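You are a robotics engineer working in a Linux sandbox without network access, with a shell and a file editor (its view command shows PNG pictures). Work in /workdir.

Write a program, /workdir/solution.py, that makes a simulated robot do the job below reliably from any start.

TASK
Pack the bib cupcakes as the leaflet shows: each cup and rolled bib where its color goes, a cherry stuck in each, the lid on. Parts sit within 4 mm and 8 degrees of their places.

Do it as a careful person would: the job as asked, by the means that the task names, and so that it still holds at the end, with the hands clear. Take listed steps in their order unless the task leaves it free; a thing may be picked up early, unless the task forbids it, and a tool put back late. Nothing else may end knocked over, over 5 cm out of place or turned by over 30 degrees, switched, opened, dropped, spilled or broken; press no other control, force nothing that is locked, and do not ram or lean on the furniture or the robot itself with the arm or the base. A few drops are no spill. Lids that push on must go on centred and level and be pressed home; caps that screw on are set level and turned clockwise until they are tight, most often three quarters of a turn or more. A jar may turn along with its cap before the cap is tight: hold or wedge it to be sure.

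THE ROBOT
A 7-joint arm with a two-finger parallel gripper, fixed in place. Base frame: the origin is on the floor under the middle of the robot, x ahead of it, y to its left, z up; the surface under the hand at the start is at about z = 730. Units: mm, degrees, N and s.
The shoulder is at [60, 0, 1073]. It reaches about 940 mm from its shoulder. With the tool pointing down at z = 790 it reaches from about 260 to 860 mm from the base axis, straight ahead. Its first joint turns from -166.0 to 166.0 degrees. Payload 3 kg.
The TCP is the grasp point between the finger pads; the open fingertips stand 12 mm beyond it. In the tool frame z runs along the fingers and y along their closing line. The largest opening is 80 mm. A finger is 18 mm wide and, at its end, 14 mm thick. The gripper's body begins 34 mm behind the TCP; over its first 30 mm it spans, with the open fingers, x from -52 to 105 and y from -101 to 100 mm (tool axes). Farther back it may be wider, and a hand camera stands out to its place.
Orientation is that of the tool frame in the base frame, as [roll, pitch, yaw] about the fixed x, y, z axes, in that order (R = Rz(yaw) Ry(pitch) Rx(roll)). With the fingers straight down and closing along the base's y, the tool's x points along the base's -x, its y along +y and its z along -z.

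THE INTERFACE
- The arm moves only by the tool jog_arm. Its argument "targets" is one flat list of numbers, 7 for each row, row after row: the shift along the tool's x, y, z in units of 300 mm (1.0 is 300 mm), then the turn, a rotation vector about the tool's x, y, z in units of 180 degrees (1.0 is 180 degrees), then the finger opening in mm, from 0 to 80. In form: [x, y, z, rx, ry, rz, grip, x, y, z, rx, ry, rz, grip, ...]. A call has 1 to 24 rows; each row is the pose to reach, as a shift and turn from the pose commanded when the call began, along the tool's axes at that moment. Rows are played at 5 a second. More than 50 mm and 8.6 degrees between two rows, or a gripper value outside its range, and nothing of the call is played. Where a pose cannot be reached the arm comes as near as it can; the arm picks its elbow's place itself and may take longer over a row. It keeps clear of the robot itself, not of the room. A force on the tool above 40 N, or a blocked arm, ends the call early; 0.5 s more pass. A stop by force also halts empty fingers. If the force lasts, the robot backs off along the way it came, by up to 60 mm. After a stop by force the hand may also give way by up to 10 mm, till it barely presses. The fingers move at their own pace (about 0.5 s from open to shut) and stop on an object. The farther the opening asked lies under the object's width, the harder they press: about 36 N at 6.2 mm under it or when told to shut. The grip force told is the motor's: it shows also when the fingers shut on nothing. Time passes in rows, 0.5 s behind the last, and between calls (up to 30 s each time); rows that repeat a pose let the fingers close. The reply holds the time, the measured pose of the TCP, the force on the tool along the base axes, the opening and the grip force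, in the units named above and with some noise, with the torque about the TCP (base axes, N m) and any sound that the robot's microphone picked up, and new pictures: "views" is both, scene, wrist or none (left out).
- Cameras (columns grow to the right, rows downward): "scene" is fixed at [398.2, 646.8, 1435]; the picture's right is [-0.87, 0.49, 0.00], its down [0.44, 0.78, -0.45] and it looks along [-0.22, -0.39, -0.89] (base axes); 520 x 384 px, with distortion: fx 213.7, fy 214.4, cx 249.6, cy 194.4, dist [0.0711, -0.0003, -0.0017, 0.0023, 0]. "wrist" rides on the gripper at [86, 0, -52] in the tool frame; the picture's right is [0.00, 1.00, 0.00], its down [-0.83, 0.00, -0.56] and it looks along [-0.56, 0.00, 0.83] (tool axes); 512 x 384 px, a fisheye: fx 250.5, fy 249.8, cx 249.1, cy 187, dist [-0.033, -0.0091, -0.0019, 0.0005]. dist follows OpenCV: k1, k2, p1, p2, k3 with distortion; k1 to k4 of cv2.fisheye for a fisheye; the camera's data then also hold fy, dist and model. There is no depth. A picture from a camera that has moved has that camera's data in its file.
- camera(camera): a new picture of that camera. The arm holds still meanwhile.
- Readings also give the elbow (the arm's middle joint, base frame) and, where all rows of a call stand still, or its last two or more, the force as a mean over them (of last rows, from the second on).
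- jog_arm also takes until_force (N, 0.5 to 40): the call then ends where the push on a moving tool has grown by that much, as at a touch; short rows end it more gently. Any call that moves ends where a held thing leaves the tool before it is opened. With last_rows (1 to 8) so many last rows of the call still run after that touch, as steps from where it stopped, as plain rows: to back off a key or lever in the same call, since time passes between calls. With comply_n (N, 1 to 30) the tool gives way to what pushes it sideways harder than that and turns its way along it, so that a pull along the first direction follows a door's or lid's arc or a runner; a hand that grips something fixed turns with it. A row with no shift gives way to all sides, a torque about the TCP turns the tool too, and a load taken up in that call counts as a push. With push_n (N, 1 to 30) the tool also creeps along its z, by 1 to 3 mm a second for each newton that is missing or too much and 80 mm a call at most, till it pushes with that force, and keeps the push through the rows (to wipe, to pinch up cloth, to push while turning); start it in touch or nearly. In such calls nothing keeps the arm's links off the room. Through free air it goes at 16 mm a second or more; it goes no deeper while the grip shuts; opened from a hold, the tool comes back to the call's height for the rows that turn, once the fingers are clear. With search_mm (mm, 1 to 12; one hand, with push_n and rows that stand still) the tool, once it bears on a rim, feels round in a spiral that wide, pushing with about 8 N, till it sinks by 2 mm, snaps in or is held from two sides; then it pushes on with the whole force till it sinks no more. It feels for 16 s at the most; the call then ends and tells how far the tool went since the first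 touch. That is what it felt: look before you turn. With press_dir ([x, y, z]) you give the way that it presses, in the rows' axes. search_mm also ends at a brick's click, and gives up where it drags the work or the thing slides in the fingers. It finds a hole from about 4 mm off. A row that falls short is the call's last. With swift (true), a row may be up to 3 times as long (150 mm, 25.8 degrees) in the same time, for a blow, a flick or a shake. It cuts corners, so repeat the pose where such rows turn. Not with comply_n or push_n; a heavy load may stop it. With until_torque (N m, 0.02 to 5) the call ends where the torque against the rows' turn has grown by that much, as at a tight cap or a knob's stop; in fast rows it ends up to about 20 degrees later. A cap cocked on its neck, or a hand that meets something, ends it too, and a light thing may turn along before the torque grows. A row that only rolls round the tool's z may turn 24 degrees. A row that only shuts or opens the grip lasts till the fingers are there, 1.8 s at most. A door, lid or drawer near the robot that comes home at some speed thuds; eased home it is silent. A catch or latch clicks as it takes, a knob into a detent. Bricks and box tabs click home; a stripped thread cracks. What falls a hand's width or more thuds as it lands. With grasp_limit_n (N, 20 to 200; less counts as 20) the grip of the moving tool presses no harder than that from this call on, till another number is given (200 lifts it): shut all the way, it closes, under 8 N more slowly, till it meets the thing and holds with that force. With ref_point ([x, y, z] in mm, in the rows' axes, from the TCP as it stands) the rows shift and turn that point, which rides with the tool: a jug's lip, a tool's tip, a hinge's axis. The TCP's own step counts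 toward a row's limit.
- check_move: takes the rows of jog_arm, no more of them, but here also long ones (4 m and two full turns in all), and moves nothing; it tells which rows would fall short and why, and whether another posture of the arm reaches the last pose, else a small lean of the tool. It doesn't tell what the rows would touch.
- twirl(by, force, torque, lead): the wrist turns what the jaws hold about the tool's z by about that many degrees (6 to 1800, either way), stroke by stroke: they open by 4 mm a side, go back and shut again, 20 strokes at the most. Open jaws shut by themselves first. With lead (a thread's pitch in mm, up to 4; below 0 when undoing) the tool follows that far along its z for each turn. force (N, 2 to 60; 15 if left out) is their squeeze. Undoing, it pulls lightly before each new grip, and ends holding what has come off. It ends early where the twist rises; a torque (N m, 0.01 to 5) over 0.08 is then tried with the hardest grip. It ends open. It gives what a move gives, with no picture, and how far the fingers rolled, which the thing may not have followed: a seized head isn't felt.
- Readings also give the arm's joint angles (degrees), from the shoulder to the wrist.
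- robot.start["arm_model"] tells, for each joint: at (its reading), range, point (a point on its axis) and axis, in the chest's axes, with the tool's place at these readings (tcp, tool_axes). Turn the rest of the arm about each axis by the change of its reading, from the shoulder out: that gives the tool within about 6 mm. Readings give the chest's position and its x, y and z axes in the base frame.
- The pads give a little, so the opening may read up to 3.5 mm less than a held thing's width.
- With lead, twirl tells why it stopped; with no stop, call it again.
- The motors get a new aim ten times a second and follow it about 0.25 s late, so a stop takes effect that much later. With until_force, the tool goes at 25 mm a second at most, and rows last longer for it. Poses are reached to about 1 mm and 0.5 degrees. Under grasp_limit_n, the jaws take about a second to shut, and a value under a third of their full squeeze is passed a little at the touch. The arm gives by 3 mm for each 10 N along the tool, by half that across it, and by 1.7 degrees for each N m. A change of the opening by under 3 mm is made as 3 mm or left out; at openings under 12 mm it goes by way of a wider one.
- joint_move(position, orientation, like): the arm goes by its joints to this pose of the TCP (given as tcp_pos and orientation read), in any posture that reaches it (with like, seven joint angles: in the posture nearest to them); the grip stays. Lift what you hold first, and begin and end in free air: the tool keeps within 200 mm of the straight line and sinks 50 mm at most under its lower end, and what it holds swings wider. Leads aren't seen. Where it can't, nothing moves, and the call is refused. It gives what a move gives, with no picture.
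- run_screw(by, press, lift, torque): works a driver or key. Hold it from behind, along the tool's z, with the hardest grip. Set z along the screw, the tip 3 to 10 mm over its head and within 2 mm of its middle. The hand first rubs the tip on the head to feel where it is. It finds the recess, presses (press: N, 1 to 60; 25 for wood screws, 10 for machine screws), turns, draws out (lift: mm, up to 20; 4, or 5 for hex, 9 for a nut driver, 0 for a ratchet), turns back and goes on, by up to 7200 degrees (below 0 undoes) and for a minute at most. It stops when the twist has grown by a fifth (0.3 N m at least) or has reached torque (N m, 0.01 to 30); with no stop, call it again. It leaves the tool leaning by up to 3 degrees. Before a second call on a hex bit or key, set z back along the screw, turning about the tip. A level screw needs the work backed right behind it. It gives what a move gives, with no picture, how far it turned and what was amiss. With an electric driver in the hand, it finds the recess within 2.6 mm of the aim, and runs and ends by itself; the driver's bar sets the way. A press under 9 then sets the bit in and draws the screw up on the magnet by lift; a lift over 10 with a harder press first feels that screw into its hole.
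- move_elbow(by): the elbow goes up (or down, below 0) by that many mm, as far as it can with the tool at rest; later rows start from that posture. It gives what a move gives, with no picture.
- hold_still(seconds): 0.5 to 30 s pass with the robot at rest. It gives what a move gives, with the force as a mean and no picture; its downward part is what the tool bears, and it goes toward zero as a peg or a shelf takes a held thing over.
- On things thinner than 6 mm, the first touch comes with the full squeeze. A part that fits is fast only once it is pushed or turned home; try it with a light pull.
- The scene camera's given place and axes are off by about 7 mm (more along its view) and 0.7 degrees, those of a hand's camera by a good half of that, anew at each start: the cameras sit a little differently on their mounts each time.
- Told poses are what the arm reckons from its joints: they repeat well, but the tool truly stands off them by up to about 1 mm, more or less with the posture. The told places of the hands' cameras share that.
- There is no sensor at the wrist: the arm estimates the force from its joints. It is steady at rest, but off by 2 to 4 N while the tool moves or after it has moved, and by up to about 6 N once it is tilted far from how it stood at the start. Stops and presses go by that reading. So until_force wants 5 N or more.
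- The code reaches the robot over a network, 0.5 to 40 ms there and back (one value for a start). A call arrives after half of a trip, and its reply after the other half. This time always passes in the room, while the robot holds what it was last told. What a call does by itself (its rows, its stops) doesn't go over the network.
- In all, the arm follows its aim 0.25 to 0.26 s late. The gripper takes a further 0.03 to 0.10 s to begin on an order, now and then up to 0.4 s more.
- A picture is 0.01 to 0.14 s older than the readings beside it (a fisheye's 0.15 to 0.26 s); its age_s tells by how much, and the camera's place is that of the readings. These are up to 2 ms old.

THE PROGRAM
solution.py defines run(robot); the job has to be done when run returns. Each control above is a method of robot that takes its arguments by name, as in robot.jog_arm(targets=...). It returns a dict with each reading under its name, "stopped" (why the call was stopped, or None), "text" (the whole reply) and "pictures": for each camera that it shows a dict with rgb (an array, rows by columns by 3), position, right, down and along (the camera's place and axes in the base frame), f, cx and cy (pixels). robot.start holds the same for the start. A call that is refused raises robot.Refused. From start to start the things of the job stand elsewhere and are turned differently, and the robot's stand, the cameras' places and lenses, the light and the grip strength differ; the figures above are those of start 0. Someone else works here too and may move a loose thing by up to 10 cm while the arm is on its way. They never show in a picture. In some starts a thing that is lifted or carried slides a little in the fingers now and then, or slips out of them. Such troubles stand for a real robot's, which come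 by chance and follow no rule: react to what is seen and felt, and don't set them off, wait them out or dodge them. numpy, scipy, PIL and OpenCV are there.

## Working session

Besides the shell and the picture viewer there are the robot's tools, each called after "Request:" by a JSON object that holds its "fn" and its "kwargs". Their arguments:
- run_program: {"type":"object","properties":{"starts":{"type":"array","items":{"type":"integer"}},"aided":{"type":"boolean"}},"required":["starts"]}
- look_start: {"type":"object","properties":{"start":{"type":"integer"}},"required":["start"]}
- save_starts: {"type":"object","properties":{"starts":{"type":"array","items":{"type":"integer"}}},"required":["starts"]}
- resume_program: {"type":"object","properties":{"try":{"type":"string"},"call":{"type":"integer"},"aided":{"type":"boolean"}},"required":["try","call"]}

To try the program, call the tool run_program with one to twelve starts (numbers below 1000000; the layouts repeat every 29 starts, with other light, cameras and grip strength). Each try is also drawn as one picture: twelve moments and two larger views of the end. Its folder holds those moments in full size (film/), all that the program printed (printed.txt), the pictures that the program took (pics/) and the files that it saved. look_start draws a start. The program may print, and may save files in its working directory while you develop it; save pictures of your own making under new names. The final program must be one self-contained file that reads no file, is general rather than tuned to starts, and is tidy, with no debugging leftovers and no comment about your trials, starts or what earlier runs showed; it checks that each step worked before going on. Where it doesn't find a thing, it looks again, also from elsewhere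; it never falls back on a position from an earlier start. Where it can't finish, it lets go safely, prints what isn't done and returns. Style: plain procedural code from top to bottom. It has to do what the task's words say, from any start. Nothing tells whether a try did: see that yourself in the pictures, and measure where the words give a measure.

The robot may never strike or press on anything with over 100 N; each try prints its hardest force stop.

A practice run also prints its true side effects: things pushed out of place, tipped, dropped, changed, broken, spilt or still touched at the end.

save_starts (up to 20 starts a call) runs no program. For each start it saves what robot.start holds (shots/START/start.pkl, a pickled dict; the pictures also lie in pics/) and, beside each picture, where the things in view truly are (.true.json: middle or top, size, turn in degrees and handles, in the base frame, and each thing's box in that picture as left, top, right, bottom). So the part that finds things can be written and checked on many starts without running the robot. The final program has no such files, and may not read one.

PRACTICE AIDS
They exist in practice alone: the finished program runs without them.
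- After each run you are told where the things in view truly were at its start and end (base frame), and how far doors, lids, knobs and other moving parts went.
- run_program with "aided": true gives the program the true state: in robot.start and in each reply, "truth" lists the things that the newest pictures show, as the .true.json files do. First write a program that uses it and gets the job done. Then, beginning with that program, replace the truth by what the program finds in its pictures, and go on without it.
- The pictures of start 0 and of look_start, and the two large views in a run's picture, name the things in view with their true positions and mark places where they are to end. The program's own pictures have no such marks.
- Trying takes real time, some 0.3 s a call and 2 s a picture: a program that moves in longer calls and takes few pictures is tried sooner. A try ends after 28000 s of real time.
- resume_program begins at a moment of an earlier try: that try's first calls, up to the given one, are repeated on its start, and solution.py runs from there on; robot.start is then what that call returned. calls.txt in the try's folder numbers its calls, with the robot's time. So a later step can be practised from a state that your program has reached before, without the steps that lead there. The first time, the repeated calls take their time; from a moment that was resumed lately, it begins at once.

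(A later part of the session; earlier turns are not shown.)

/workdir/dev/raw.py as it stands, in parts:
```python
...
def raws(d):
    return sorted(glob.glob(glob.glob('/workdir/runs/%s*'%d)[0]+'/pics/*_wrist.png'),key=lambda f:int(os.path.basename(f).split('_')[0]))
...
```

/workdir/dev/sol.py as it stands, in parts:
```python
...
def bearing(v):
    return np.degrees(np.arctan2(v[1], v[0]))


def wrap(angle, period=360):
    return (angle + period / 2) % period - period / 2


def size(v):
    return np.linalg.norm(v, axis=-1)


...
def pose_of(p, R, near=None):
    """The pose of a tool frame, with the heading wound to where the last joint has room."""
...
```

```bash
cd /workdir; sed -n 340,670p src/e_job.py
```

```text
def lay_out(thing):
    """Lay a thing on a free part of the tray, with its foot towards the robot. Returns it as it lies there."""
    take(thing, SHIFTING[thing["kind"]], None)
    load, held, options = S["load"], outside(tool_at(S["pose"]), S["load"]), []
    spots = world(S["tray"], grid(range(-80, 81, 20), range(-140, 81, 20), [5 + BALL]))
    costs = abs(size(spots[:, :2]) - 620) - 8 * np.minimum(room_at(spots, None), 80)
    for number, angle in itertools.product(costs.argsort()[:30], (20, 45, -5, 70)):
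        place = dict(held, R=rz(bearing(spots[number]) + angle - bearing(held["R"][:, 2])) @ held["R"])
        place = rested(dict(place, p=spots[number] - place["R"][:, 2] * MIDDLE[thing["kind"]]))
        options.append((costs[number] + abs(angle - 25) + 400 * (righting_room(place) < 5), place))
    for _, place in sorted(options, key=lambda option: option[0])[:40]:
        seat = seat_pose(load, place)
        if clearance([seat], HANDLING[thing["kind"]]["release"]) > 2 and travel([shifted(seat, UP * 40)], [seat]):
            return set_down(seat)
    raise Trouble("no place to lay the %s down" % name(thing))


def sweep(cherry):
    """With the shut fingers, push a cherry that lies against something out into the open."""
    ball, tip, options = cherry["p"], world(cherry, -UP * STICK), []
    least = min(BALL, room_at(ball, cherry)) - 0.7
    for heading, length in itertools.product(yaw(S["tray"]) + np.arange(0, 360, 15), (16, 24, 34, 44)):
        path = np.linspace(2, length, 12)[:, None] * way(heading)
        room = room_at(ball + path, cherry)
        if room.min() > least:
            cost = length / 8 - min(room[-1], 34) + 6 * (room_at(tip + path, cherry).min() < 1)
            for angle, aside, outward in itertools.product(range(0, 360, 90), (0, -3, 3), (0, 14)):
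                R = turn(outward * way(bearing(ball) - 90)) @ axes([0, 0, 0, heading + angle, 0, 0])
                half, low = (14.2 if angle % 180 else 9), 9 * abs(R[2, 0]) + 14.2 * abs(R[2, 1])
                tips = ball - way(heading) * (BALL + half + 3 + outward / 7) + way(heading + 90) * aside + UP * (low + 1.4)
                options.append((cost + half / 3 + abs(aside) + outward / 2, pose_of(tips - TIPS * R[:, 2], R),
                                way(heading) * (length + 3)))
    for _, start, push in sorted(options, key=lambda option: option[0]):
        end, over = shifted(start, push), shifted(start, UP * 50)
        if clearance(steps(start, [end], 4), 0, skip=cherry) > 1.2 and clearance(steps(over, [start], 5), 0) > 0.5:
            S["opening"] = 0.0
            if travel([over], [start, end]):
                if feel_to(start, 1.5):
                    feel_to(end)
                play([shifted(S["pose"], UP * 12 - unit(push) * 3)], 4)
                move([shifted(S["pose"], UP * 40)])
                cherry["p"] = ball + push
                return cherry
    raise Trouble("the cherry cannot be freed")


def make_ready(thing, task):
    """Measure a thing that lies on its side, and shift it until the hand can take it so as to set it upright."""
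    kind = thing["kind"]
    for attempt in range(6):
        if attempt or kind != "cherry":
            examine(thing)
        if kind == "cherry" and lying(thing):
            measure_stick(thing)
        if not lying(thing) or plan_grip(thing, RIGHTING[kind], goals_of(task), EASE[:2 + attempt // 2], 3.0):
            return thing
        if kind == "cherry" and not perched(thing) and not plan_grip(thing, SHIFTING[kind], None, EASE, 3.0):
            thing = sweep(thing)
        else:
            thing = lay_out(thing)
    raise Trouble("no way to set the %s upright" % name(thing))


# ---------------------------------------------------------------- things that are too far out

def near_rim():
    """From the middle of the tray to the middle of its rim on the robot's side."""
    rims = np.array([[0, -183, 0], [0, 183, 0], [-128, 0, 0], [128, 0, 0]]) @ S["tray"]["R"].T
    return rims[size(S["tray"]["p"] + rims).argmin()]


def slide_tray(shift):
    """Pinch the rim of the tray and slide it over the table."""
    tray, rim = S["tray"], near_rim()
    S["opening"] = 24.0
    for aside, side in itertools.product((0, -35, 35, -70, 70), (90, -90)):
        grip = aimed(tray["p"] + rim + way(bearing(rim) + 90) * aside + UP * (7.5 + TIPS), bearing(rim) + side)
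        end = shifted(grip, shift)
        if clearance(steps(before(grip), [grip], 8), 24, skip=tray) > 3 and travel([before(grip)], [grip, end]):
            if feel_to(grip, 1.5):
                set_grip(0, grasp_limit_n=30)
                if 0.5 < S["width"] < 9:
                    play([end], 5, until_force=15)
                    tray["p"] = tray["p"] + (S["pose"] - grip)[:3] * [1, 1, 0]
                set_grip(24)
            move([before(S["pose"])])
            return
    raise Trouble("no way to take hold of the tray")


def draw_near(thing):
    """Draw the tray towards the robot if a thing on it is too far out for the hand. Returns whether it was drawn."""
    tray, length = S["tray"], min(size(thing["p"][:2]) - 830, 110)
    if length < 30 or floor_at(thing["p"]) == TABLE or (S["home"] is not None and size(S["home"] - tray["p"]) > 25):
        return False
    tilts, least = (SHIFTING[thing["kind"]], 3.0) if lying(thing) else (HANDLING[thing["kind"]]["tilts"], 1.0)
    if S["failures"][sort_of(thing)] < 2 and (length < 55 or plan_grip(thing, tilts, None, EASE, least)):
        return False
    for part, angle in itertools.product((1, 0.6), (0, -15, 15, -30, 30)):
        shift = way(bearing(near_rim()) + angle) * length * part
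        if all(distance(S[key], shell(tray) + shift * share).min() > 4 for key in ("box", "lid") for share in (0.3, 0.6, 1)):
            S["home"] = tray["p"] if S["home"] is None else S["home"]
            slide_tray(shift)
            return True
    return False


def return_tray():
    """Slide the tray back to where it was drawn from."""
    for angle in 0, 50, -40, 90:
        S["opening"] = 80.0
        if track_tray(visit(overlook(S["tray"]["p"] + UP * 5, 225, 0.27, [angle, angle + 20]))):
            if size(S["home"] - S["tray"]["p"]) < 15:
                return
            slide_tray(S["home"] - S["tray"]["p"])
    raise Trouble("the tray is not back in its place")


# ---------------------------------------------------------------- the steps of the leaflet

def packed():
    return {thing["packed"]: thing for thing in S["things"] if thing.get("packed")}


def open_tasks():
    return [task for task in TASKS if task not in packed()]


def next_task():
    """Among things of one kind the order is free: one that has failed twice waits for the others."""
    tasks = open_tasks()
    return min((task for task in tasks if task[0] == tasks[0][0]), key=lambda task: S["failures"][task[:2]] // 2)


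def enter(thing, task):
    """Count a thing as packed."""
    thing["packed"], S["failures"][task[:2]] = task, 0
    S["lost"].pop(task[:2], None)


def under(task):
    """The packed thing that takes a cup, bib or cherry."""
    kind = {"cup": "insert", "bib": "cup", "cherry": "bib"}[task[0]]
    return next(thing for done, thing in packed().items() if done[0] == kind and done[2] in (task[2], (0, 0)))


def goals_of(task):
    """The place of a thing in the box, in each of the turns in which it may sit there."""
    kind, box = task[0], S["box"]
    if kind == "cherry":
        p = world(under(task), UP * 55.5) + UP * 11.2
    elif kind in ROUND:
        place, holes = world(box, [*task[2], 0]), world(S["insert"], grid([-40.5, 40.5], [-40.5, 40.5], [0]))
        p = (place + holes[size(holes - place).argmin()]) / 2       # the insert has a little play in the box
        p[2] = TABLE + BOX_FLOOR + (3 if kind == "bib" else 0)
    else:
        p = world(box, UP * (BOX_FLOOR if kind == "insert" else BOX_SHOULDER))
    return [make("goal", p, rz(yaw(box) + angle)) for angle in range(0, 360, HANDLING[kind]["step"])]


def sits(thing, task):
    """Whether a thing is in its place."""
    goal = dict(thing, **{key: goals_of(task)[0][key] for key in "pR"})
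    off = middle_of(thing) - middle_of(goal)
    if thing["kind"] in ("cup", "cherry"):      # beside its hole, it would stand high or lean
        return size(off[:2]) < 5.7 and -5.5 < off[2] < 3.4 and lean(thing) < 9
    askew = 0 if thing["kind"] == "bib" else abs(wrap(yaw(thing) - yaw(goal), HANDLING[thing["kind"]]["step"]))
    return size(off) < 3.8 and max(lean(thing), askew) < 7.5


def inspect():
    """A picture of the box from above, which is measured again in it."""
    S["opening"] = 80.0
    box = S["box"]
    nearest = np.clip(S["pose"][3] - bearing(box["p"]), -30, 110)
    views = visit(overlook(box["p"] + UP * 60, 95, 0, [nearest, 45, 0]))
    if not track_box(views) and not S["lid"].get("packed"):
        find_box()
        views = visit(overlook(box["p"] + UP * 60, 95, 0))
    return views


def confirm(thing):
    """Make sure that a thing that was set down sits in its place; if not, it counts as loose again."""
    task = thing["packed"]
    if thing["kind"] == "cherry" or refit(thing, inspect(), 4) < 0.35 or not sits(thing, task):
        lose(thing)
        if thing["kind"] in ROUND:
            track_box(examine(thing))
        else:
            thing = find_flat(thing["kind"])
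        if not sits(thing, task):
            raise Trouble("the %s is not in its place" % name(thing))
    enter(thing, task)


def check_packed():
    """Make sure that the box is where it was, and the cherries that are packed."""
    views = inspect()
    for thing in packed().values():
        seen = showing(thing, views) if thing["kind"] == "cherry" else None
        if seen is not None and seen < 0.4:
            confirm(thing)


def choose(sort):
    """Find the thing that is to be packed next; after failures, another one."""
    kind, lost, failures = sort[0], S["lost"].get(sort), S["failures"][sort]
    if kind not in ROUND:
        thing = S[kind] if lost is None else find_flat(kind)
        if kind == "insert" or size((thing["p"] - S["box"]["p"])[:2]) > 150:
            check_packed()
        return thing
    if lost is not None and abs(local(S["box"], lost["p"])[:2]).max() < 80 and failures % 6 < 4:
        forget(lost)
        thing = find_near(sort, lost["p"])
        if thing is not None:
            return thing
    found = read_tray(sort)
    if not found or failures % 6 == 5 or (lost is not None and len(found) < missing(sort)):
        return find_fallen(sort, S["lost"].pop(sort, S["tray"])["p"])
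    if kind == "cherry":
        found.sort(key=lambda thing: (lying(thing), -room_at(thing["p"], thing)))
    else:
        found.sort(key=lambda thing: (not lying(thing), abs(size(thing["p"][:2]) - 620)))
    thing = found[failures // 2 % len(found)]
    if kind != "cherry" and not lying(thing) and failures and thing["share"] < 0.6:
        examine(thing)
    return thing


def pack(task):
    """One step of the leaflet: take a thing, set it in its place and check it."""
    kind = task[0]
    if S["load"] is None:
        thing = choose(task[:2])
        if sits(thing, task):
            enter(thing, task)
            return
        if kind in ROUND and draw_near(thing):
            raise Trouble("the %s was too far out" % name(thing))
        if kind in ROUND and lying(thing):
            thing = make_ready(thing, task)
        take(thing, RIGHTING[kind] if kind in ROUND and lying(thing) else HANDLING[kind]["tilts"], goals_of(task))
        if kind in ("cherry", "lid"):
            measure_load()
    bring(task)
    if kind == "lid":
        play([shifted(S["pose"], -UP * 6)], 1, until_force=12)
    held = outside(tool_at(S["pose"]), S["load"])
    confirm(let_go(min(goals_of(task), key=lambda goal: abs(wrap(yaw(goal) - yaw(held)))), task))


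def recover(task):
    """After a step that failed: see whether the load is still held, get the hand clear and look round again."""
    kind, failures = task[0], S["failures"][task[:2]]
    if S["load"] is not None:
        set_grip(0)
        if not holding():
            fallen, S["load"] = outside(tool_at(S["pose"]), S["load"]), None
            lose(fallen)
            if kind not in ROUND:
                keep(make(kind, np.r_[middle_of(fallen)[:2], TABLE + 20], rz(yaw(fallen))))
    elif kind not in ROUND and S["front"]:
        lose(S[kind])
    if S["pose"][2] < TABLE + 150:
        play([shifted(S["pose"], UP * (TABLE + 150 - S["pose"][2]))], 20)
    if S["load"] is not None and (failures % 2 == 0 or kind == "lid"):
        put_back()
    if S["load"] is None and kind in ROUND and failures % 2 == 0:
        follow_up(under(task), inspect())
    if S["load"] is None and S["front"] and failures % 3 == 0:
        find_box()
        find_flat("lid")


def attempt(step, *details):
    """Carry out a step. Returns whether it worked."""
    try:
        step(*details)
        return True
    except (Trouble, S["robot"].Refused) as trouble:
        print("Trouble: %s." % trouble)
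        return False


def work_on(task):
    if not S["calibrated"]:
        calibrate(survey())
    if not S["front"]:
        find_front()
    pack(task)


def last_look():
    """See whether the cherries are still in their places under the lid, whose haze makes them pink."""
    views = views_round(S["box"]["p"] + UP * 60, 110, 0.1)
    for task, thing in packed().items():
        seen = [showing(dict(thing, colour="rosy"), [view]) for view in views] if task[0] == "cherry" else []
        if max((share for share in seen if share is not None), default=1) < 0.6:
            thing["packed"] = None


def withdraw():
    S["opening"] = 80.0 if S["load"] is None else S["opening"]
    angle = bearing(S["pose"])
    if not travel([aimed(way(angle) * reach + UP * (TABLE + 260), angle + 30) for reach in (560, 480, 640)]):
        move([shifted(S["pose"], UP * 60)])


def run(robot):
    begin(robot)
    task = None
    while open_tasks():
        task = next_task() if S["load"] is None else task
        if S["failures"][task[:2]] >= 12:
            break
        if not attempt(work_on, task):
            S["failures"][task[:2]] += 1
            attempt(recover, task)
    if S["load"] is not None:
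        attempt(put_back)
    if S["load"] is None and S["home"] is not None:
        attempt(return_tray)
    if not open_tasks():
        attempt(last_look)
    attempt(withdraw)
    for kind, colour, place in open_tasks():
        print("Not done: the %s at %s in the box." % (name({"kind": kind, "colour": colour}), place))
    if not open_tasks():
        print("The box is packed.")
```

```bash
cd /workdir; cat src/c_see.py; cat dev/raw.py dev/s12.py dev/s13.py; ls dev
```

```text
# ---------------------------------------------------------------- pictures

# Colours against the white table, as log(red / green) and log(blue / green): the pale and the strong end of each,
# the spread round that line, and the range of log brightness.
COLOURS = {
    "white": ((0.0, 0.0), (0.035, -0.07), 0.03, (-2.4, 1)), "slate": ((-0.035, 0.09), (-0.055, 0.125), 0.027, (-2, 0)),
    "blue": ((-0.15, 0.2), (-0.27, 0.33), 0.04, (-2, 0)), "green": ((-0.22, -0.09), (-0.35, -0.15), 0.05, (-2, 0)),
    "mint": ((-0.09, -0.03), (-0.14, -0.05), 0.03, (-2, 0)), "yellow": ((0.1, -0.46), (0.22, -0.85), 0.05, (-2, 0.2)),
    "pink": ((0.22, 0.05), (0.48, 0.03), 0.05, (-1.6, 0.2)), "red": ((0.75, 0.15), (1.3, 0.25), 0.13, (-2.5, 0)),
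    "brown": ((0.13, -0.03), (0.42, -0.29), 0.055, (-4, -1.3)), "wood": ((0.13, -0.19), (0.2, -0.34), 0.04, (-1.9, 0.2)),
}
GLARE = 236             # with all three channels above this, a pixel is overexposed


def lens_of(view):
    """Place and axes of the camera, with the measured error of its mount."""
    return view["p"] + view["R"] @ S["lens"][:3], view["R"] @ turn(S["lens"][3:])


def bend(view, angle):
    k = view["dist"]
    return angle * (1 + k[0] * angle ** 2 + k[1] * angle ** 4 + k[2] * angle ** 6 + k[3] * angle ** 8)


def project(view, points):
    p, R = lens_of(view)
    q = (points - p) @ R
    out = size(q[..., :2]) + 1e-9
    return view["c"] + view["f"] * q[..., :2] * (bend(view, np.minimum(np.arctan2(out, q[..., 2]), 1.5)) / out)[..., None]


def sample(image, pixels):
    """Values of an image at these places; 0 outside of it."""
    flat = pixels.reshape(-1, 2).astype(np.float32)
    padded = np.zeros((-(-max(len(flat), 1) // 512) * 512, 2), np.float32)
    padded[:len(flat)] = flat
    values = cv2.remap(image, padded.reshape(-1, 512, 2), None, cv2.INTER_LINEAR)
    return values.reshape(-1, *image.shape[2:])[:len(flat)].reshape(pixels.shape[:-1] + image.shape[2:])


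def open_part(view):
    """The part of the picture that the hand does not cover."""
    height, width = view["rgb"].shape[:2]
    mask = np.zeros((height, width), np.uint8)
    cv2.circle(mask, (width // 2, height // 2), width // 2 - 6, 1, -1)
    mask[[0, 1, -2, -1]] = 0
    y = np.linspace(-110, 110, 23)
    body = project(view, world(view["tool"], np.c_[0 * y + 23, y, 0 * y - 33]))
    cv2.fillPoly(mask, [np.vstack([body, [[body[-1, 0], 999], [body[0, 0], 999]]]).round().astype(np.int32)], 0)
    pad = 1.0 if S["calibrated"] else 6.0
    outline = [(TIPS, 0, 14.2), (-6, 0, 15), (-20, 2, 28), (-36, 2, 40)]
    for side in -1, 1:
        for pair in zip(outline, outline[1:]):
            points = np.vstack([grid([-9 - pad, 9 + pad], side * (view["width"] / 2 + np.array([inner - pad, outer + pad])),
                                     [z + pad]) for z, inner, outer in pair])
            hull = cv2.convexHull(project(view, world(view["tool"], points)).round().astype(np.int32))
            cv2.fillConvexPoly(mask, hull, 0)
    return mask.astype(np.float32)


def view_of(picture):
    view = {"rgb": cv2.GaussianBlur(picture["rgb"].astype(np.float32), (0, 0), 0.7),
            "p": np.array(picture["position"]), "R": np.array([picture[k] for k in ("right", "down", "along")]).T,
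            "f": np.array([picture["f"], picture["fy"]]), "c": np.array([picture["cx"], picture["cy"]]),
            "dist": picture["dist"], "tool": tool_at(S["pose"]), "width": S["width"]}
    view["open"] = open_part(view)
    return view


def cover(view, points, grow=3):
    """Leave the part of the picture that these points span out of account."""
    hull = cv2.convexHull(project(view, points).round().astype(np.int32))
    cv2.fillConvexPoly(view["open"], hull, 0)
    cv2.polylines(view["open"], [hull], True, 0, 2 * grow + 1)


def look():
    time.sleep(0.4)     # pictures come late: this one is to show the arm at rest
    return view_of(S["robot"].camera(camera="wrist")["pictures"]["wrist"])


def tones(rgb):
    log = np.log(rgb + 6)
    return np.stack([log[..., 0] - log[..., 1], log[..., 2] - log[..., 1], np.log(rgb.mean(-1) + 6)], -1)


def balance(views):
    """Take the bright table as white."""
    pixels = np.vstack([view["rgb"][view["open"] > 0] for view in views])
    bright = pixels[pixels.mean(1) >= np.percentile(pixels.mean(1), 60)]
    unclipped = bright[bright.max(1) <= max(245, np.percentile(bright.max(1), 20))]
    S["white"] = np.r_[np.median(tones(unclipped), 0)[:2], np.median(tones(bright)[:, 2])].astype(np.float32)


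def shade(view, colour):
    """How much each pixel looks like a colour, from 0 to 1. "light" is the log brightness, "busy" marks its edges."""
    if "light" not in view:
        tone, odds = tones(cv2.GaussianBlur(view["rgb"], (0, 0), 0.6)) - S["white"], {}
        tone[view["rgb"].min(-1) > GLARE, :2] = 0     # what is overexposed has lost the cast of the light
        for key, (pale, strong, spread, (dark, bright)) in COLOURS.items():
            d, span = tone[..., :2] - np.float32(pale), np.float32(strong) - np.float32(pale)
            off = size(d - np.clip(d @ span / (span @ span), 0, 1)[..., None] * span) / spread
            off = np.hypot(off, (tone[..., 2] - np.clip(tone[..., 2], dark, bright)) / 0.15)
            odds[key] = np.exp(-0.5 * off ** 1.5)
        total = sum(odds.values()) + 0.01
        view.update({key: value / total for key, value in odds.items()}, light=np.log(view["rgb"].mean(-1) + 6))
        view["busy"] = np.minimum(np.hypot(*np.gradient(tone[..., 2])) / 0.04, 1)
        view["rosy"], view["warm"] = view["red"] + view["pink"], np.ascontiguousarray(tone[..., 0])
    return view[colour]


# ---------------------------------------------------------------- fitting the edges of a thing

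PROFILES = {"cup": [(20.8, 0), (26.8, 38)],
            "bib": [(18.2, 0.8), (24.1, 41.5), (19.1, 50), (12, 54.2), (5, 55.9)],
            "cherry": [(BALL * np.cos(a), BALL * np.sin(a)) for a in np.radians(np.arange(-85, 90, 10))]}


def line(a, b, outward, colour, count):
    """Edge points from a to b: places, directions along and across the edge, and the colour on the inner side."""
    a, b = np.array(a, float), np.array(b, float)
    points = a + (b - a) * ((np.arange(count) + 0.5) / count)[:, None]
    return points, np.tile(unit(b - a), (count, 1)), np.tile(np.array(outward, float), (count, 1)), colour


def ring(middle, radius, sign, colour, count):
    across = np.array([way(a) for a in np.arange(count) * 360 / count])
    return middle + radius * across, np.cross(UP, across), sign * across, colour


def four_times(parts):
    return [(*(a @ rz(angle).T for a in part[:3]), part[3]) for angle in range(0, 360, 90) for part in parts]


def silhouette(kind, eye, colour, count):
    points = np.vstack([ring(UP * z, r, 1, colour, 48)[0] for r, z in PROFILES[kind]])
    middle = points.mean(0)
    q = (points - eye) @ align(UP, middle - eye)
    hull = points[cv2.convexHull((100 * q[:, :2] / q[:, 2:]).astype(np.float32), returnPoints=False)[:, 0]]
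    hull = np.vstack([hull, hull[:1]])
    run = np.r_[0, np.cumsum(size(np.diff(unit(hull - eye), axis=0)))]
    points = np.stack([np.interp(np.arange(count) * run[-1] / count, run, hull[:, i]) for i in range(3)], -1)
    rays = unit(points - eye)
    along = unit(np.roll(rays, 1, 0) - np.roll(rays, -1, 0))
    across = np.cross(along, rays)
    return points, along, across * np.sign((across * (points - middle)).sum()), colour


def edges(thing, eye):
    """The edges of a thing in its own frame, as seen from a place in that frame."""
    kind = thing["kind"]
    if kind == "tool":
        return [line((9, s * 48.9, -4), (9, s * 48.9, 8), (0, -s, 0), "light", 12) for s in (-1, 1)] + \
               [line((9, s * 41, 9.1), (9, s * 48, 9.1), (0, 0, -1), "light", 12) for s in (-1, 1)]
    if kind == "insert":
        return four_times([line((-74, -77.2, PLATE), (74, -77.2, PLATE), (0, -1, 0), "yellow", 30),
                           ring(np.array([40.5, 40.5, PLATE]), 26.1, -1, "yellow", 40)])
    if kind == "box":
        return four_times([line((-76, -77.9, BOX_TOP), (76, -77.9, BOX_TOP), (0, 1, 0), "light", 24),
                           line((-79, -81, BOX_TOP), (79, -81, BOX_TOP), (0, -1, 0), "light", 24),
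                           line((-82, -84.5, 0), (82, -84.5, 0), (0, -1, -1), "pink", 24)])
    if kind == "tray":
        sides = four_times([line((-9, -11.2, 0), (9, -11.2, 0), (0, -1, 0), "wood", 6)])
        return [(points + (x, y, 20), *rest) for x, y in HOLDERS for points, *rest in sides]
    if kind == "lid":
        return four_times([line((s * 5.9, -40, 78), (s * 5.9, -82, 78), (s, 0, 0), "red", 16) for s in (-1, 1)]
                          + [line((s * 5.9, -84, 6), (s * 5.9, -84, 66), (s, 0, 0), "warm", 8) for s in (-1, 1)])
    funnel = ring(UP * 55.5, 4.5, -1, "light", 48)
    if kind == "bib" and thing.get("packed"):
        return [funnel]     # its outline lies too near the rim of its cup
    parts = [silhouette(kind, eye, thing["colour"], 36 if kind == "cherry" else 90)]
    if kind == "bib" and between(eye - UP * 55.5, UP) < 66:
        parts.append(funnel)
    if thing["colour"] == "white" and between(eye - UP * 38, UP) < 60:
        parts += [ring(UP * 38, 25.3, -1, "light", 60), ring(UP * 38, 27.2, 1, "light", 40)]
    if kind == "cherry":
        side = unit(np.cross(UP, eye))
        parts += [line(s * side * 1.55 - UP * (BALL + 2), s * side * 1.55 - UP * (STICK - 1), s * side, "wood", 12)
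                  for s in (-1, 1)]
        out = unit(np.cross(side, eye + UP * STICK))
        tip = 1.6 * out * np.sign(-out[2]) - UP * (STICK - 1.6)
        parts.append(line(tip - 0.4 * side, tip + 0.4 * side, -UP, "wood", 8))
    return parts


def hidden(thing, points, eye, inset):
    """Which points a thing hides from the eye."""
    start, step = local(thing, points), (eye - points) @ thing["R"] + 1e-9
    covered = np.zeros(len(points), bool)
    for middle, half in SOLIDS[thing["kind"]]:
        o, half = start - middle, np.array(half) - inset
        if len(half) == 2:
            a, b, c = (step[:, :2] ** 2).sum(1), (o * step)[:, :2].sum(1), (o[:, :2] ** 2).sum(1) - half[0] ** 2
            root = np.sqrt(np.maximum(b * b - a * c, 0))
            one = np.c_[(-b - root) / a, (-half[1] - o[:, 2]) / step[:, 2]]
            two = np.c_[(-b + root) / a, (half[1] - o[:, 2]) / step[:, 2]]
        else:
            one, two = (-half - o) / step, (half - o) / step
        covered |= np.maximum(np.minimum(one, two).max(1), 0) < np.minimum(np.maximum(one, two).min(1), 1)
    return covered


def in_sight(view, points, thing):
    eye = lens_of(view)[0]
    seen = sample(view["open"], project(view, points)) > 0.99
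    for other in S["things"]:
        itself = other["kind"] == thing["kind"] and size(middle_of(other) - middle_of(thing)) < 35
        if not itself and other["kind"] not in ("lid", "leaflet") and seen.any():
            seen &= ~hidden(other, points + 1.5 * unit(eye - points), eye, 0.0)
    return seen


def find_edges(view, thing, reach):
    """Search across each visible edge point. Gives points, image normals, pixel offsets (nan for none), pixels per mm."""
    eye = lens_of(view)[0]
    parts = edges(thing, local(thing, eye))
    points = world(thing, np.vstack([part[0] for part in parts]))
    along, across = (np.vstack([part[i] for part in parts]) @ thing["R"].T for i in (1, 2))
    colours = np.concatenate([[part[3]] * len(part[0]) for part in parts])
    own = thing is view["tool"]
    seen = in_sight(view, points, thing) | own
    if thing["kind"] in ("box", "insert"):
        seen &= ~hidden(thing, points, eye, 0.3)
    if thing["kind"] == "box":      # against an overexposed table, its white rim shows no edge
        seen &= ((across * (eye - points)).sum(1) > 0) | (sample(view["rgb"], project(view, points)).min(1) < GLARE)
    if thing["kind"] in ("insert", "tray"):
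        seen &= (across * unit(eye - points)).sum(1) < 0.1
    if thing["kind"] == "cherry":
        seen &= (colours == "red") | (size(np.cross(thing["p"] - points, unit(eye - points))) > BALL + 0.5)
    points, along, across, colours = points[seen], along[seen], across[seen], colours[seen]
    pixels = project(view, points)
    normal = unit(project(view, points + 0.1 * along) - pixels)[:, ::-1] * [1, -1]
    normal *= np.sign((normal * (project(view, points + 0.1 * across) - pixels)).sum(1))[:, None]
    scale = view["f"][0] / size(points - eye)
    if not len(points):
        return points, normal, scale, scale
    limit = np.maximum(reach * scale, 1.6)
    s = np.arange(-int(2 * limit.max()) - 6, int(2 * limit.max()) + 7) / 2
    where = pixels[:, None] + normal[:, None] * s[:, None]
    free = (sample(view["open"], where) > 0.99) | own
    rgb = sample(view["rgb"], where)
    change = size(np.roll(rgb, 1, 1) - np.roll(rgb, -1, 1))
    match = np.zeros(change.shape)
    for colour in set(colours):
        value = sample(shade(view, colour), where[colours == colour])
        if colour in ("light", "warm"):
            match[colours == colour] = np.clip(12 * (np.roll(value, 2, 1) - np.roll(value, -2, 1)), 0, 1)
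        else:
            match[colours == colour] = np.roll(value, 4, 1) - np.roll(value, -4, 1)
    if thing["kind"] in ROUND and reach < 4.5:
        shaded = (local(thing, points)[:, 2] < 36) & (colours != "wood")
        match = np.maximum(match, 0.4 * (change > 5) * shaded[:, None])
    before, after = np.roll(change, 1, 1), np.roll(change, -1, 1)
    good = (change >= before) & (change >= after) & (change > 3) & (match > 0.3) & (abs(s) <= limit[:, None]) \
        & np.roll(free, 3, 1) & np.roll(free, -3, 1)
    score = good * match * np.sqrt(change) * (1.3 - abs(s) / limit[:, None])
    best = np.arange(len(points)), score.argmax(1)
    offset = s[best[1]] + 0.25 * (before - after)[best] / np.minimum((before + after - 2 * change)[best], -1e-6)
    return points, normal, np.where(score[best] > 0, offset, np.nan), scale


def fit(thing, views, spread, reach=8.0, frame=None, lens=False, pads=False):
    """Move a thing until its edges match the pictures. Returns the share of the visible edge points that match.

    spread is how far it may be off along and about the axes of the frame, by default level ones through its place.
    With lens, the camera's mount is fitted too; with pads, the open fingers help with that.
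    """
    prior = 1 / np.r_[spread, [8, 8, 8, 1, 1, 1] if lens else []] ** 2
    total, share = np.zeros(len(prior)), 0.0
    for near in np.geomspace(reach, 1.2, 7).tolist() + [1.2] * 2:
        rows, misses, weights, matched = [], [], [], []
        pivot, R = (frame["p"], frame["R"]) if frame else (thing["p"], np.eye(3))
        for view, shape in [(v, thing) for v in views] + [(v, v["tool"]) for v in views if pads]:
            points, normal, offset, scale = find_edges(view, shape, near)
            matched += list(abs(offset) < np.maximum(1.0 * scale, 0.8))
            points, normal, offset, scale = (a[np.isfinite(offset)] for a in (points, normal, offset, scale))
            pixels, columns = project(view, points), []
            for step in list(R.T) + [np.cross(axis, points - pivot) * np.pi / 180 for axis in R.T]:
                columns.append(project(view, points + 0.01 * step * (shape is thing)) - pixels)
            for step in np.eye(6) if lens else []:
                S["lens"] += 0.01 * step
                columns.append(project(view, points) - pixels)
                S["lens"] -= 0.01 * step
            rows.append((np.array(columns) * normal).sum(-1).T * 100)
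            misses.append(offset)
            weights.append((1 if shape is thing else 3) / (1 + (offset / np.maximum(0.35 * near * scale, 0.5)) ** 2))
        rows, misses, weights = np.vstack(rows), np.concatenate(misses), np.concatenate(weights)
        if len(misses) < 8:
            return 0.0
        change = np.linalg.solve(rows.T * weights @ rows + np.diag(prior), rows.T * weights @ misses - prior * total)
        total += change
        thing["p"] = pivot + R @ change[:3] + turn(R @ change[3:6]) @ (thing["p"] - pivot)
        thing["R"] = turn(R @ change[3:6]) @ thing["R"]
        if lens:
            S["lens"] += change[6:]
        share = np.sum(matched) / max(len(matched), 20)
    return share


# ---------------------------------------------------------------- searching for things

def probes(thing):
    """Where a thing shows which colour: colour, weight and points, each from the thing's place."""
    kind = thing["kind"]
    if kind == "leaflet":
        def face(x, up):
            return grid(x, up, [0]) @ thing["R"].T
        return [("rosy", 0.5, face(range(107, 190, 10), [73])), ("rosy", 0.4, face([147], [35, 55, 91, 111])),
                ("rosy", -0.6, face([125, 170], [55, 91])), ("rosy", 0.2, face([-50, 49], [91])),
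                ("yellow", 0.5, face([-75, -52, -30], [212])), ("busy", 0.2, face([-160, -140], [55, 73]))]
    if kind == "tray":
        inner, outer = (np.vstack([grid([-x, x], range(-160, 161, 40), [10]), grid(range(-100, 101, 40), [-y, y], [10])])
                        for x, y in ((124, 179), (138, 193)))
        return [("slate", 1, inner), ("slate", -0.7, outer), ("slate", 0.5, grid([-60, 0, 60], [-120, -40, 40, 100], [10])),
                ("wood", 0.6, np.vstack([grid([x - 5, x + 5], [y - 5, y + 5], [15]) for x, y in HOLDERS]))]
    if kind in ("box", "insert", "lid"):
        side = np.linspace(-70, 70, 8)
        parts = {"box": [("pink", 1.2, grid(side, [84], [11])), ("pink", -1.2, grid(side, [104], [11])),
                         ("pink", -1.2, grid([0, 40], [40], [11])), ("busy", 0.6, grid(side, [79.5], [BOX_TOP]))],
                 "insert": [("yellow", 1, np.vstack([grid(side, [72], [PLATE]), grid([0], [25, 50], [PLATE])])),
                            ("yellow", -1, grid([30, 50], [30, 50], [PLATE])),
                            ("yellow", -0.5, grid(side, [88], [PLATE]))],
                 "lid": [("red", 1, grid([0], range(10, 81, 10), [78])), ("red", 0.3, grid([0], [85], [30, 60])),
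                         ("red", -1, grid([-18, 18], [45, 70], [78]))]}[kind]
        bibs = [task for task in packed() if task[0] == "bib" and kind == "box"]
        parts = [(colour, weight, np.vstack([points @ rz(a).T for a in range(0, 360, 90)]))
                 for colour, weight, points in parts]
        return parts + [(colour, 0.3, grid([-12, 12], [-12, 12], [54]) + [*place, 0]) for _, colour, place in bibs]
    pitch = 4 if kind == "cherry" else 9
    shape = make(kind, [0, 0, 0], thing["R"])
    height = 0 if kind == "cherry" else shell(shape)[:, 2].mean().round()
    flat = grid(pitch * np.arange(-9, 10), pitch * np.arange(-9, 10), [height])
    solid = np.vstack([flat + UP * z for z in ((-12, 0, 12) if pitch == 9 else (0,))])
    gap = distance(shape, flat)
    parts = [(thing["colour"], 1, solid[distance(shape, solid) < -2.5]),
             (thing["colour"], -1, flat[(gap > 0.8 * pitch) & (gap < 1.8 * pitch)])]
    if thing["colour"] == "white":
        parts.append(("busy", 0.5, world(shape, ring(UP * 38, 26.5, 1, None, 16)[0]).round() // 6 * 6 + 3))
    return parts


def search(model, views, extent, yaws=(0,), count=1, apart=30):
    """The best places for a thing within an extent of its place, at its height, with their scores."""
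    pitch = 2.0 if model["kind"] == "cherry" else 3.0
    parts = probes(model)
    own = yaw(model) if model["kind"] in ("box", "insert", "lid", "tray") else 0
    margin = int(max(size(part[2][:, :2]).max() for part in parts) / pitch) + 2
    inner = int(extent / pitch)
    ticks = pitch * np.arange(-inner - margin, inner + margin + 1)
    plane = np.stack([*np.meshgrid(ticks, ticks, indexing="ij"), np.zeros((len(ticks),) * 2)], -1) + model["p"]
    scores = np.zeros((len(yaws), 2 * inner + 1, 2 * inner + 1), np.float32)
    for z in {z for part in parts for z in part[2][:, 2]}:
        pixels = [project(view, plane + UP * z) for view in views]
        weights = [sample(view["open"], q) * (300 / size(plane - view["p"])) ** 3 for view, q in zip(views, pixels)]
        for colour, weight, points in parts:
            if z in points[:, 2]:
                seen = sum(w * sample(shade(view, colour), q) for view, q, w in zip(views, pixels, weights))
                seen = cv2.GaussianBlur((seen / (sum(weights) + 1e-3)).astype(np.float32), (0, 0), 0.8)
                seen *= weight / len(points)
                for score, angle in zip(scores, yaws):
                    for i, j in (points[points[:, 2] == z] @ rz(own + angle).T / pitch).round().astype(int)[:, :2] + margin:
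                        score += seen[i:i + len(score), j:j + len(score)]
    plane, best, found = plane[margin:-margin, margin:-margin], scores.max(0), []
    for _ in range(count):
        i, j = np.unravel_index(best.argmax(), best.shape)
        found.append(dict(model, p=plane[i, j], R=rz(yaws[scores[:, i, j].argmax()]) @ model["R"], score=best[i, j]))
        best[size(plane - plane[i, j]) < apart] = -9
    return found

# views from a clean run (no log): tool pose from the camera's data
from off import *
def raws(d):
    return sorted(glob.glob(glob.glob('/workdir/runs/%s*'%d)[0]+'/pics/*_wrist.png'),key=lambda f:int(os.path.basename(f).split('_')[0]))
def rawview(f,width=80):
    p=json.load(open(f[:-3]+'json')); p['rgb']=cv2.imread(f)[:,:,::-1]; r,dn,al=(np.array(p[k]) for k in('right','down','along'))
    R=Rotation.from_matrix(np.array([-.83*dn-.56*al,r,-.56*dn+.83*al]).T).as_matrix()
    S.setdefault('things',[]); S.setdefault('lens',np.zeros(6)); S.setdefault('calibrated',False)
    S['pose']=pose_of(np.array(p['position'])-R@[86,0,-52],R); S['width']=width
    v=view_of(p); v['raw']=p['rgb']; return v
from raw import *
import sys
run,x,y=sys.argv[1],float(sys.argv[2]),float(sys.argv[3]); lo,hi=int(sys.argv[4]),int(sys.argv[5])
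F=raws(run); ims=[]
for f in F[lo:hi]:
    v=rawview(f)
    im=cv2.resize(cv2.imread(f),None,fx=.5,fy=.5,interpolation=cv2.INTER_AREA); cv2.putText(im,os.path.basename(f)[:3]+' %d'%v['tool']['p'][2],(3,14),0,.5,(0,255,0),2); ims.append(im)
print(len(F)); tile(ims,8)
from raw import *
def recal(run,ins):
    S.clear(); F=raws(run); V=[rawview(f) for f in F[1:14]]
    far=[v for v in V if v['tool']['p'][2]>1040]; n=len(far); near=V[n:n+3]; balance(far)
    insert=search(make('insert',[ins[0],ins[1],735]),far,40,range(0,90,4))[0]
    fit(insert,far+near,[20,20,10,3,3,10],12,lens=True); fit(insert,far+near,[20,20,10,3,3,10],4,lens=True,pads=True); S['calibrated']=True
    return {int(os.path.basename(f).split('_')[0]):f for f in F}
if __name__=='__main__':
    F=recal('043_start268',(509,467)); print(S['lens'],S['white']*100); ims=[]
    for k in (23,26,28,31,33,36,38,41):
        v=rawview(F[k]); b=make('box',[596,178,730],rz(-99)); s0=search(b,[v],160,range(-44,45,2))[0]
        sh=refit(b,[v],8); print(k,'share %.2f'%sh,b['p'],'%.1f'%yaw(b),'search %.2f'%s0['score'],s0['p'])
        im=canvas(v,2,1.5); show(im,v,b); c=project(v,b['p'][None]+UP*18)[0]*2; x,y=int(np.clip(c[0]-320,0,384)),int(np.clip(c[1]-240,0,288)); ims.append(im[y:y+480,x:x+640])
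    tile([ims[i] for i in (0,1,2,3,4,7)],3)
a.png
b.png
base.py
base2.py
c.png
cal.pkl
clean_v1.py
clean_v2.py
clean_v3.py
col.pkl
colchk.py
collect.py
cr.py
crop.py
d.png
e40.py
e41.py
e42.py
e43.py
e44.py
e45.py
e46.py
ed.py
ev.sh
exp_drop.py
hook.py
k1.py
kin.py
lg.py
lm.py
m43.py
m44.py
m45.py
m_scene0.png
m_scene1.png
m_scene2.png
m_scene3.png
m_wrist0.png
m_wrist1.png
m_wrist2.png
m_wrist3.png
meas.py
mk.sh
mm.py
mont.py
off.py
p1.py
p2.py
p3.py
p4.py
p5.py
p6.py
prof.pkl
q1.py
q10.py
q11.py
q12.py
q13.py
q14.py
q15.py
q16.py
q17.py
q18.py
q19.py
q2.py
q20.py
q21.py
q22.py
q23.py
q24.py
q25.py
q26.py
q27.py
q28.py
q3.py
q30.py
q31.py
q32.py
q33.py
q34.py
q4.py
q40.py
q41.out
q41.py
q42.py
q43.out
q43.py
q44.py
q45.pkl
q45.py
q46.py
q5.py
q6.py
q7.py
q8.py
q9.py
r1.py
r2.py
r3.py
r4.py
raw.py
rec.py
s1.py
s10.py
s11.py
s12.py
s13.py
s14.py
s15.py
s16.pkl
s16.py
s2.py
s3.py
s4.py
s5.py
s6.py
s7.py
s8.py
s9.py
sol.py
src_ctx2
src_ctx3
src_ctx4
src_ctx5
src_ctx6
src_ctx7
src_ctx8
src_v1
src_v2
src_v3
t1.py
t2.py
t3.py
t4.py
t5.py
t6.py
t7.py
t8.py
tab.py
tr.sh
vis.py
x1.py
x2.py
```

```bash
cd /workdir/dev; cat m43.py | head -20; head -30 ../runs/045_start301/calls.txt; cat s16.py | head -60; cat s15.py | head -40
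```

```text
from meas import check
D={
268:((596,178,-99),(596,178,-99),(595,178,-98),(641,213,629,133,562,225,550,144),(640,213,629,132,561,224,549,144),(550,145,640,214,561,225,628,132)),
269:((409,425,-146),(409,425,33),(409,425,-56),(466,414,421,482,398,369,353,436),(466,413,398,369,420,482,353,436),(420,481,353,435,465,413,399,369)),
270:((403,569,67),(402,569,66),(402,570,-24),(456,590,423,516,382,623,349,548),(348,547,381,623,423,516,455,590),(423,515,381,622,455,589,349,548)),
271:((307,570,149),(307,571,-31),(307,570,-31),(321,516,251,557,362,584,293,626),(320,515,250,557,362,584,293,626),(321,515,361,584,292,626,251,557)),
272:((625,107,-71),(625,107,-71),(625,107,-71),(650,158,678,82,574,133,601,55),(650,159,676,82,574,133,602,56),(574,134,602,55,650,160,677,83)),
273:((379,548,-45),(379,549,-45),(379,548,45),(378,492,321,549,435,549,378,607),(379,608,435,548,320,549,377,492),(320,548,377,491,378,609,434,548)),
274:((485,449,-94),(485,449,86),(484,448,-4),(528,488,446,493,521,406,441,411),(527,487,521,406,447,493,441,412),(447,492,521,407,441,411,526,487)),
275:((364,362,-18),(364,362,-18),(364,362,-19),(337,413,415,387,312,335,390,311),(338,413,414,387,312,334,390,310),(312,333,389,310,414,388,337,414)),
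276:((403,481,102),(403,481,-78),(403,481,-78),(372,432,354,512,451,450,434,529),(373,433,355,513,451,449,433,529),(372,433,451,448,355,512,433,528)),
277:((375,528,164),(375,528,-16),(374,528,-106),(346,579,426,557,324,501,402,478),(402,478,323,500,426,556,346,579),(426,555,401,477,322,501,345,579)),
278:((416,573,99),(417,573,99),(415,573,-81),(448,621,462,540,370,607,383,527),(383,527,369,607,463,539,448,619),(463,538,370,607,449,619,383,526)),
279:((405,550,71),(405,550,-109),(404,550,-18),(456,575,429,499,380,602,354,525),(353,524,379,602,430,498,455,575),(429,497,455,574,353,523,380,602)),
}
check(D)
from colchk import colours
colours('043',{k:v[0] for k,v in D.items()})
1 1.5 s jog_arm
2 1.9 s camera
3 4.5 s jog_arm
4 5.7 s joint_move
5 6.1 s camera
6 9.4 s jog_arm
7 10.8 s joint_move
8 11.2 s camera
9 17.2 s jog_arm
10 17.6 s camera
11 21.8 s jog_arm
12 22.2 s camera
13 25.7 s jog_arm
14 26.2 s camera
15 30.9 s jog_arm
16 31.3 s camera
17 33.0 s jog_arm
18 33.4 s camera
19 37.1 s jog_arm
20 37.5 s camera
21 38.6 s jog_arm
22 43.6 s jog_arm
23 45.3 s jog_arm
24 46.8 s jog_arm
25 48.1 s jog_arm
26 52.0 s jog_arm
27 52.4 s camera
28 53.4 s jog_arm
29 58.6 s jog_arm
30 59.7 s jog_arm
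from s13 import *
from multiprocessing import Pool
import re
def load(f):
    s=open(f).read(); i=s.index('{\n'); j=s.index('}',i); return eval(s[i:j+1])
ST={'042_start%d'%k:v[0] for k,v in load('meas.py').items() if k!=259}; ST.update({'043_start%d'%k:v[0] for k,v in load('m43.py').items()})
def pairs(box,views):
    n,m=np.zeros(2),np.zeros(2)
    for v in views:
        P,_,o,s=find_edges(v,box,1.2); i=abs(local(box,P))[:,:2].argmax(1)
        n+=np.bincount(i,minlength=2); m+=np.bincount(i,abs(o)<np.maximum(s,.8),2)
    return m,n
def one(run):
    B=ST[run]
    S.clear(); F=raws(run); V=[rawview(f) for f in F[1:16]]; far=[v for v in V if v['tool']['p'][2]>1040]; balance(far)
    ins=search(make('insert',[B[0],B[1],735]),far,560,range(0,90,4))[0]['p']; F=recal(run,ins)
    out=[]; rng=np.random.default_rng(0)
    for k,f in list(F.items())[:-6]:
        v=rawview(f)
        if size(v['p'][:2]-B[:2])>150: continue
        b=make('box',[B[0],B[1],730],rz(B[2])); s=refit(b,[v],6); out.append((run,k,1,s,*pairs(b,[v]),size(b['p'][:2]-B[:2]),v['tool']['p'][2]))
        for a in rng.choice([0,90,180,270],2,replace=False):
            w=make('box',b['p']+way(B[2]+a)*rng.uniform(15,90),b['R']); s=refit(w,[v],6)
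            if size(w['p']-b['p'])>4: out.append((run,k,0,s,*pairs(w,[v]),size(w['p']-b['p']),v['tool']['p'][2]))
    return out
if __name__=='__main__':
    with Pool(2) as p: R=sum(p.map(one,ST),[])
    pickle.dump(R,open('s16.pkl','wb'))
from off import *
n=0
for d in sorted(glob.glob('/workdir/runs/0[1-4]*')):
    try: L=pickle.load(open(d+'/log.pkl','rb'))
    except Exception: continue
    P=[e['S']['box'] for e in L if 'S' in e and e['S'].get('front') and 'box' in e['S']]
    if P:
        n+=1; m=max(size(b['p']-P[0]['p']) for b in P)
        if m>6: print(os.path.basename(d),'max %.0f'%m,'end',P[-1]['p']-P[0]['p'],'%.0f'%wrap(yaw(P[-1])-yaw(P[0])))
print(n)
```

```bash
cd /workdir/dev; cat > u1.py <<'E'
import numpy as np
np.set_printoptions(precision=2,suppress=True,linewidth=160)
def load(f):
    s=open(f).read(); i=s.index('{\n'); j=s.index('}',i); return eval(s[i:j+1])
def rot(a):
    a=np.radians(a); return np.array([[np.cos(a),-np.sin(a)],[np.sin(a),np.cos(a)]])
def table(files):
    rows=[]
    for f in files:
        for k,(box,ins,lid,cups,bibs,cher) in load(f).items():
            R=rot(box[2]); c=np.array(box[:2],float)
            for sx in(-1,1):
                for sy in(-1,1):
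                    slot=c+R@[40.5*sx,40.5*sy]; o=[]
                    for P in cups,bibs,cher:
                        P=np.array(P,float).reshape(-1,2); d=np.linalg.norm(P-slot,axis=1); o.append(P[d.argmin()]-slot if d.min()<10 else np.full(2,np.nan))
                    rows.append(dict(k=k,slot=slot,c=c,R=R,s=(sx,sy),cup=o[0],bib=o[1],ch=o[2],ins=np.array(ins[:2])-c,lid=np.array(lid[:2])-c))
    return rows
if __name__=='__main__':
  for files in (['meas.py','m43.py'],['m44.py','m45.py']):
    T=table(files); print(files,len(T))
    for nm,fn in dict(ins=lambda r:r['ins'],lid=lambda r:r['lid'],cup=lambda r:r['cup'],bib=lambda r:r['bib'],ch=lambda r:r['ch'],bib_cup=lambda r:r['bib']-r['cup'],ch_bib=lambda r:r['ch']-r['bib']).items():
        out=[]
        for fr in (lambda r:np.eye(2), lambda r:rot(np.degrees(np.arctan2(*r['slot'][::-1]))), lambda r:rot(np.degrees(np.arctan2(*(r['slot']-r['c'])[::-1])))):
            A=np.array([fn(r)@fr(r) for r in T]); out.append('mean %s sd %s'%(np.nanmean(A,0),np.nanstd(A,0)))
        print('%-8s base %s | radial %s | boxdiag %s'%(nm,*out))
E
python3 u1.py
```

```text
['meas.py', 'm43.py'] 96
ins      base mean [0.12 0.04] sd [0.53 0.54] | radial mean [ 0.1  -0.09] sd [0.63 0.41] | boxdiag mean [-0. -0.] sd [0.54 0.54]
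lid      base mean [-0.21 -0.17] sd [0.64 0.55] | radial mean [-0.27  0.05] sd [0.59 0.61] | boxdiag mean [-0.  0.] sd [0.63 0.63]
cup      base mean [-0.02  0.15] sd [0.82 0.88] | radial mean [0.1  0.11] sd [0.81 0.89] | boxdiag mean [0.05 0.04] sd [0.81 0.89]
bib      base mean [-0.26 -0.12] sd [0.96 0.98] | radial mean [-0.27  0.11] sd [0.99 0.95] | boxdiag mean [ 0.12 -0.05] sd [1.01 0.96]
ch       base mean [-0.31 -0.2 ] sd [1.1  1.15] | radial mean [-0.38  0.13] sd [1.11 1.13] | boxdiag mean [ 0.11 -0.06] sd [1.12 1.19]
bib_cup  base mean [-0.25 -0.28] sd [0.81 0.74] | radial mean [-0.38  0.01] sd [0.77 0.77] | boxdiag mean [ 0.06 -0.08] sd [0.86 0.77]
ch_bib   base mean [-0.05 -0.07] sd [0.65 0.83] | radial mean [-0.11  0.02] sd [0.78 0.71] | boxdiag mean [-0.01 -0.01] sd [0.72 0.78]
['m44.py', 'm45.py'] 96
ins      base mean [0.08 0.12] sd [0.4  0.33] | radial mean [0.15 0.  ] sd [0.36 0.37] | boxdiag mean [-0. -0.] sd [0.38 0.38]
lid      base mean [0.08 0.  ] sd [0.57 0.58] | radial mean [ 0.05 -0.05] sd [0.48 0.66] | boxdiag mean [-0. -0.] sd [0.58 0.58]
cup      base mean [0.04 0.39] sd [0.79 0.82] | radial mean [0.28 0.22] sd [0.75 0.86] | boxdiag mean [0.19 0.11] sd [0.79 0.87]
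bib      base mean [-0.6   0.23] sd [0.96 1.19] | radial mean [-0.28  0.61] sd [0.98 1.16] | boxdiag mean [0.26 0.01] sd [0.95 1.34]
ch       base mean [-0.47  0.07] sd [1.02 1.36] | radial mean [-0.32  0.38] sd [1.03 1.35] | boxdiag mean [ 0.34 -0.08] sd [1.06 1.38]
bib_cup  base mean [-0.65 -0.16] sd [0.75 0.78] | radial mean [-0.56  0.39] sd [0.72 0.79] | boxdiag mean [ 0.07 -0.1 ] sd [0.83 0.96]
ch_bib   base mean [ 0.13 -0.16] sd [0.65 0.76] | radial mean [-0.05 -0.23] sd [0.7  0.71] | boxdiag mean [ 0.07 -0.07] sd [0.7  0.73]
```

```bash
cd /workdir/dev; cat > u2.py <<'E'
from raw import *
from u1 import table,rot
def toolpose(f):
    p=json.load(open(f[:-3]+'json')); r,dn,al=(np.array(p[k]) for k in('right','down','along'))
    R=Rotation.from_matrix(np.array([-.83*dn-.56*al,r,-.56*dn+.83*al]).T).as_matrix()
    return pose_of(np.array(p['position'])-R@[86,0,-52],R)
def rows():
    out=[]
    for run,f in (('042','meas.py'),('043','m43.py'),('044','m44.py'),('045','m45.py')):
        T=table([f]); cache={}
        for r in T:
            if r['k'] not in cache: cache[r['k']]=[(f,toolpose(f)) for f in raws('%s_start%d'%(run,r['k']))]
            P=cache[r['k']]; r['run']=run
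            b=[(f,p) for f,p in P if size(p[:2]-r['slot'])<6 and 820<p[2]<836]
            c=[(f,p) for f,p in P if 20<size(p[:2]-r['slot'])<32 and 806<p[2]<819]
            ch=[(f,p) for f,p in P if size(p[:2]-r['slot'])<9 and 836<p[2]<850]
            r['pb'],r['pc'],r['pch']=b,c,ch; out.append(r)
    return out
if __name__=='__main__':
    T=rows(); pickle.dump(T,open('u2.pkl','wb'))
    for runs in (('042','043'),('044','045')):
        U=[r for r in T if r['run'] in runs and r['pb'] and r['pc'] and r['pch']]; print(runs,len(U))
        def st(nm,fn):
            A=np.array([fn(r) for r in U]); print('%-22s'%nm,np.nanmean(A,0).round(2),np.nanstd(A,0).round(2))
        st('bib in bib tool',lambda r:r['bib']@rot(r['pb'][-1][1][3]))
        st('bib-cup in bib tool',lambda r:(r['bib']-r['cup'])@rot(r['pb'][-1][1][3]))
        st('bib hover-slot',lambda r:(r['pb'][-1][1][:2]-r['slot'])@rot(r['pb'][-1][1][3]))
        st('bib - hover',lambda r:(r['bib']+r['slot']-r['pb'][-1][1][:2])@rot(r['pb'][-1][1][3]))
        st('bib tilt, head',lambda r:np.array([r['pb'][-1][1][4],wrap(r['pb'][-1][1][3]-bearing(r['slot']))]))
        st('cup in cup tool',lambda r:r['cup']@rot(r['pc'][-1][1][3]))
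        st('cup in wall dir',lambda r:r['cup']@rot(bearing(r['pc'][-1][1][:2]-r['slot'])))
        st('ch-bib in ch tool',lambda r:(r['ch']-r['bib'])@rot(r['pch'][-1][1][3]))
E
python3 u2.py
```

```text
('042', '043') 75
bib in bib tool        [-0.41  0.11] [0.94 0.93]
bib-cup in bib tool    [-0.39 -0.16] [0.74 0.75]
bib hover-slot         [0.02 0.03] [1.43 0.94]
bib - hover            [-0.43  0.07] [1.47 0.97]
bib tilt, head         [  0.09 -26.04] [1.85 8.8 ]
cup in cup tool        [0.43 0.18] [0.76 0.82]
cup in wall dir        [-0.21  0.07] [0.81 0.87]
ch-bib in ch tool      [-0.15  0.04] [0.87 0.62]
('044', '045') 75
bib in bib tool        [-0.54  0.69] [1.02 1.1 ]
bib-cup in bib tool    [-0.58  0.23] [0.79 0.73]
bib hover-slot         [-0.05  0.41] [1.17 1.17]
bib - hover            [-0.49  0.28] [1.6  1.15]
bib tilt, head         [  0.59 -23.96] [ 4.85 16.31]
cup in cup tool        [0.35 0.29] [0.77 0.85]
cup in wall dir        [-0.15 -0.09] [0.89 0.83]
ch-bib in ch tool      [-0.17 -0.05] [0.83 0.51]
```

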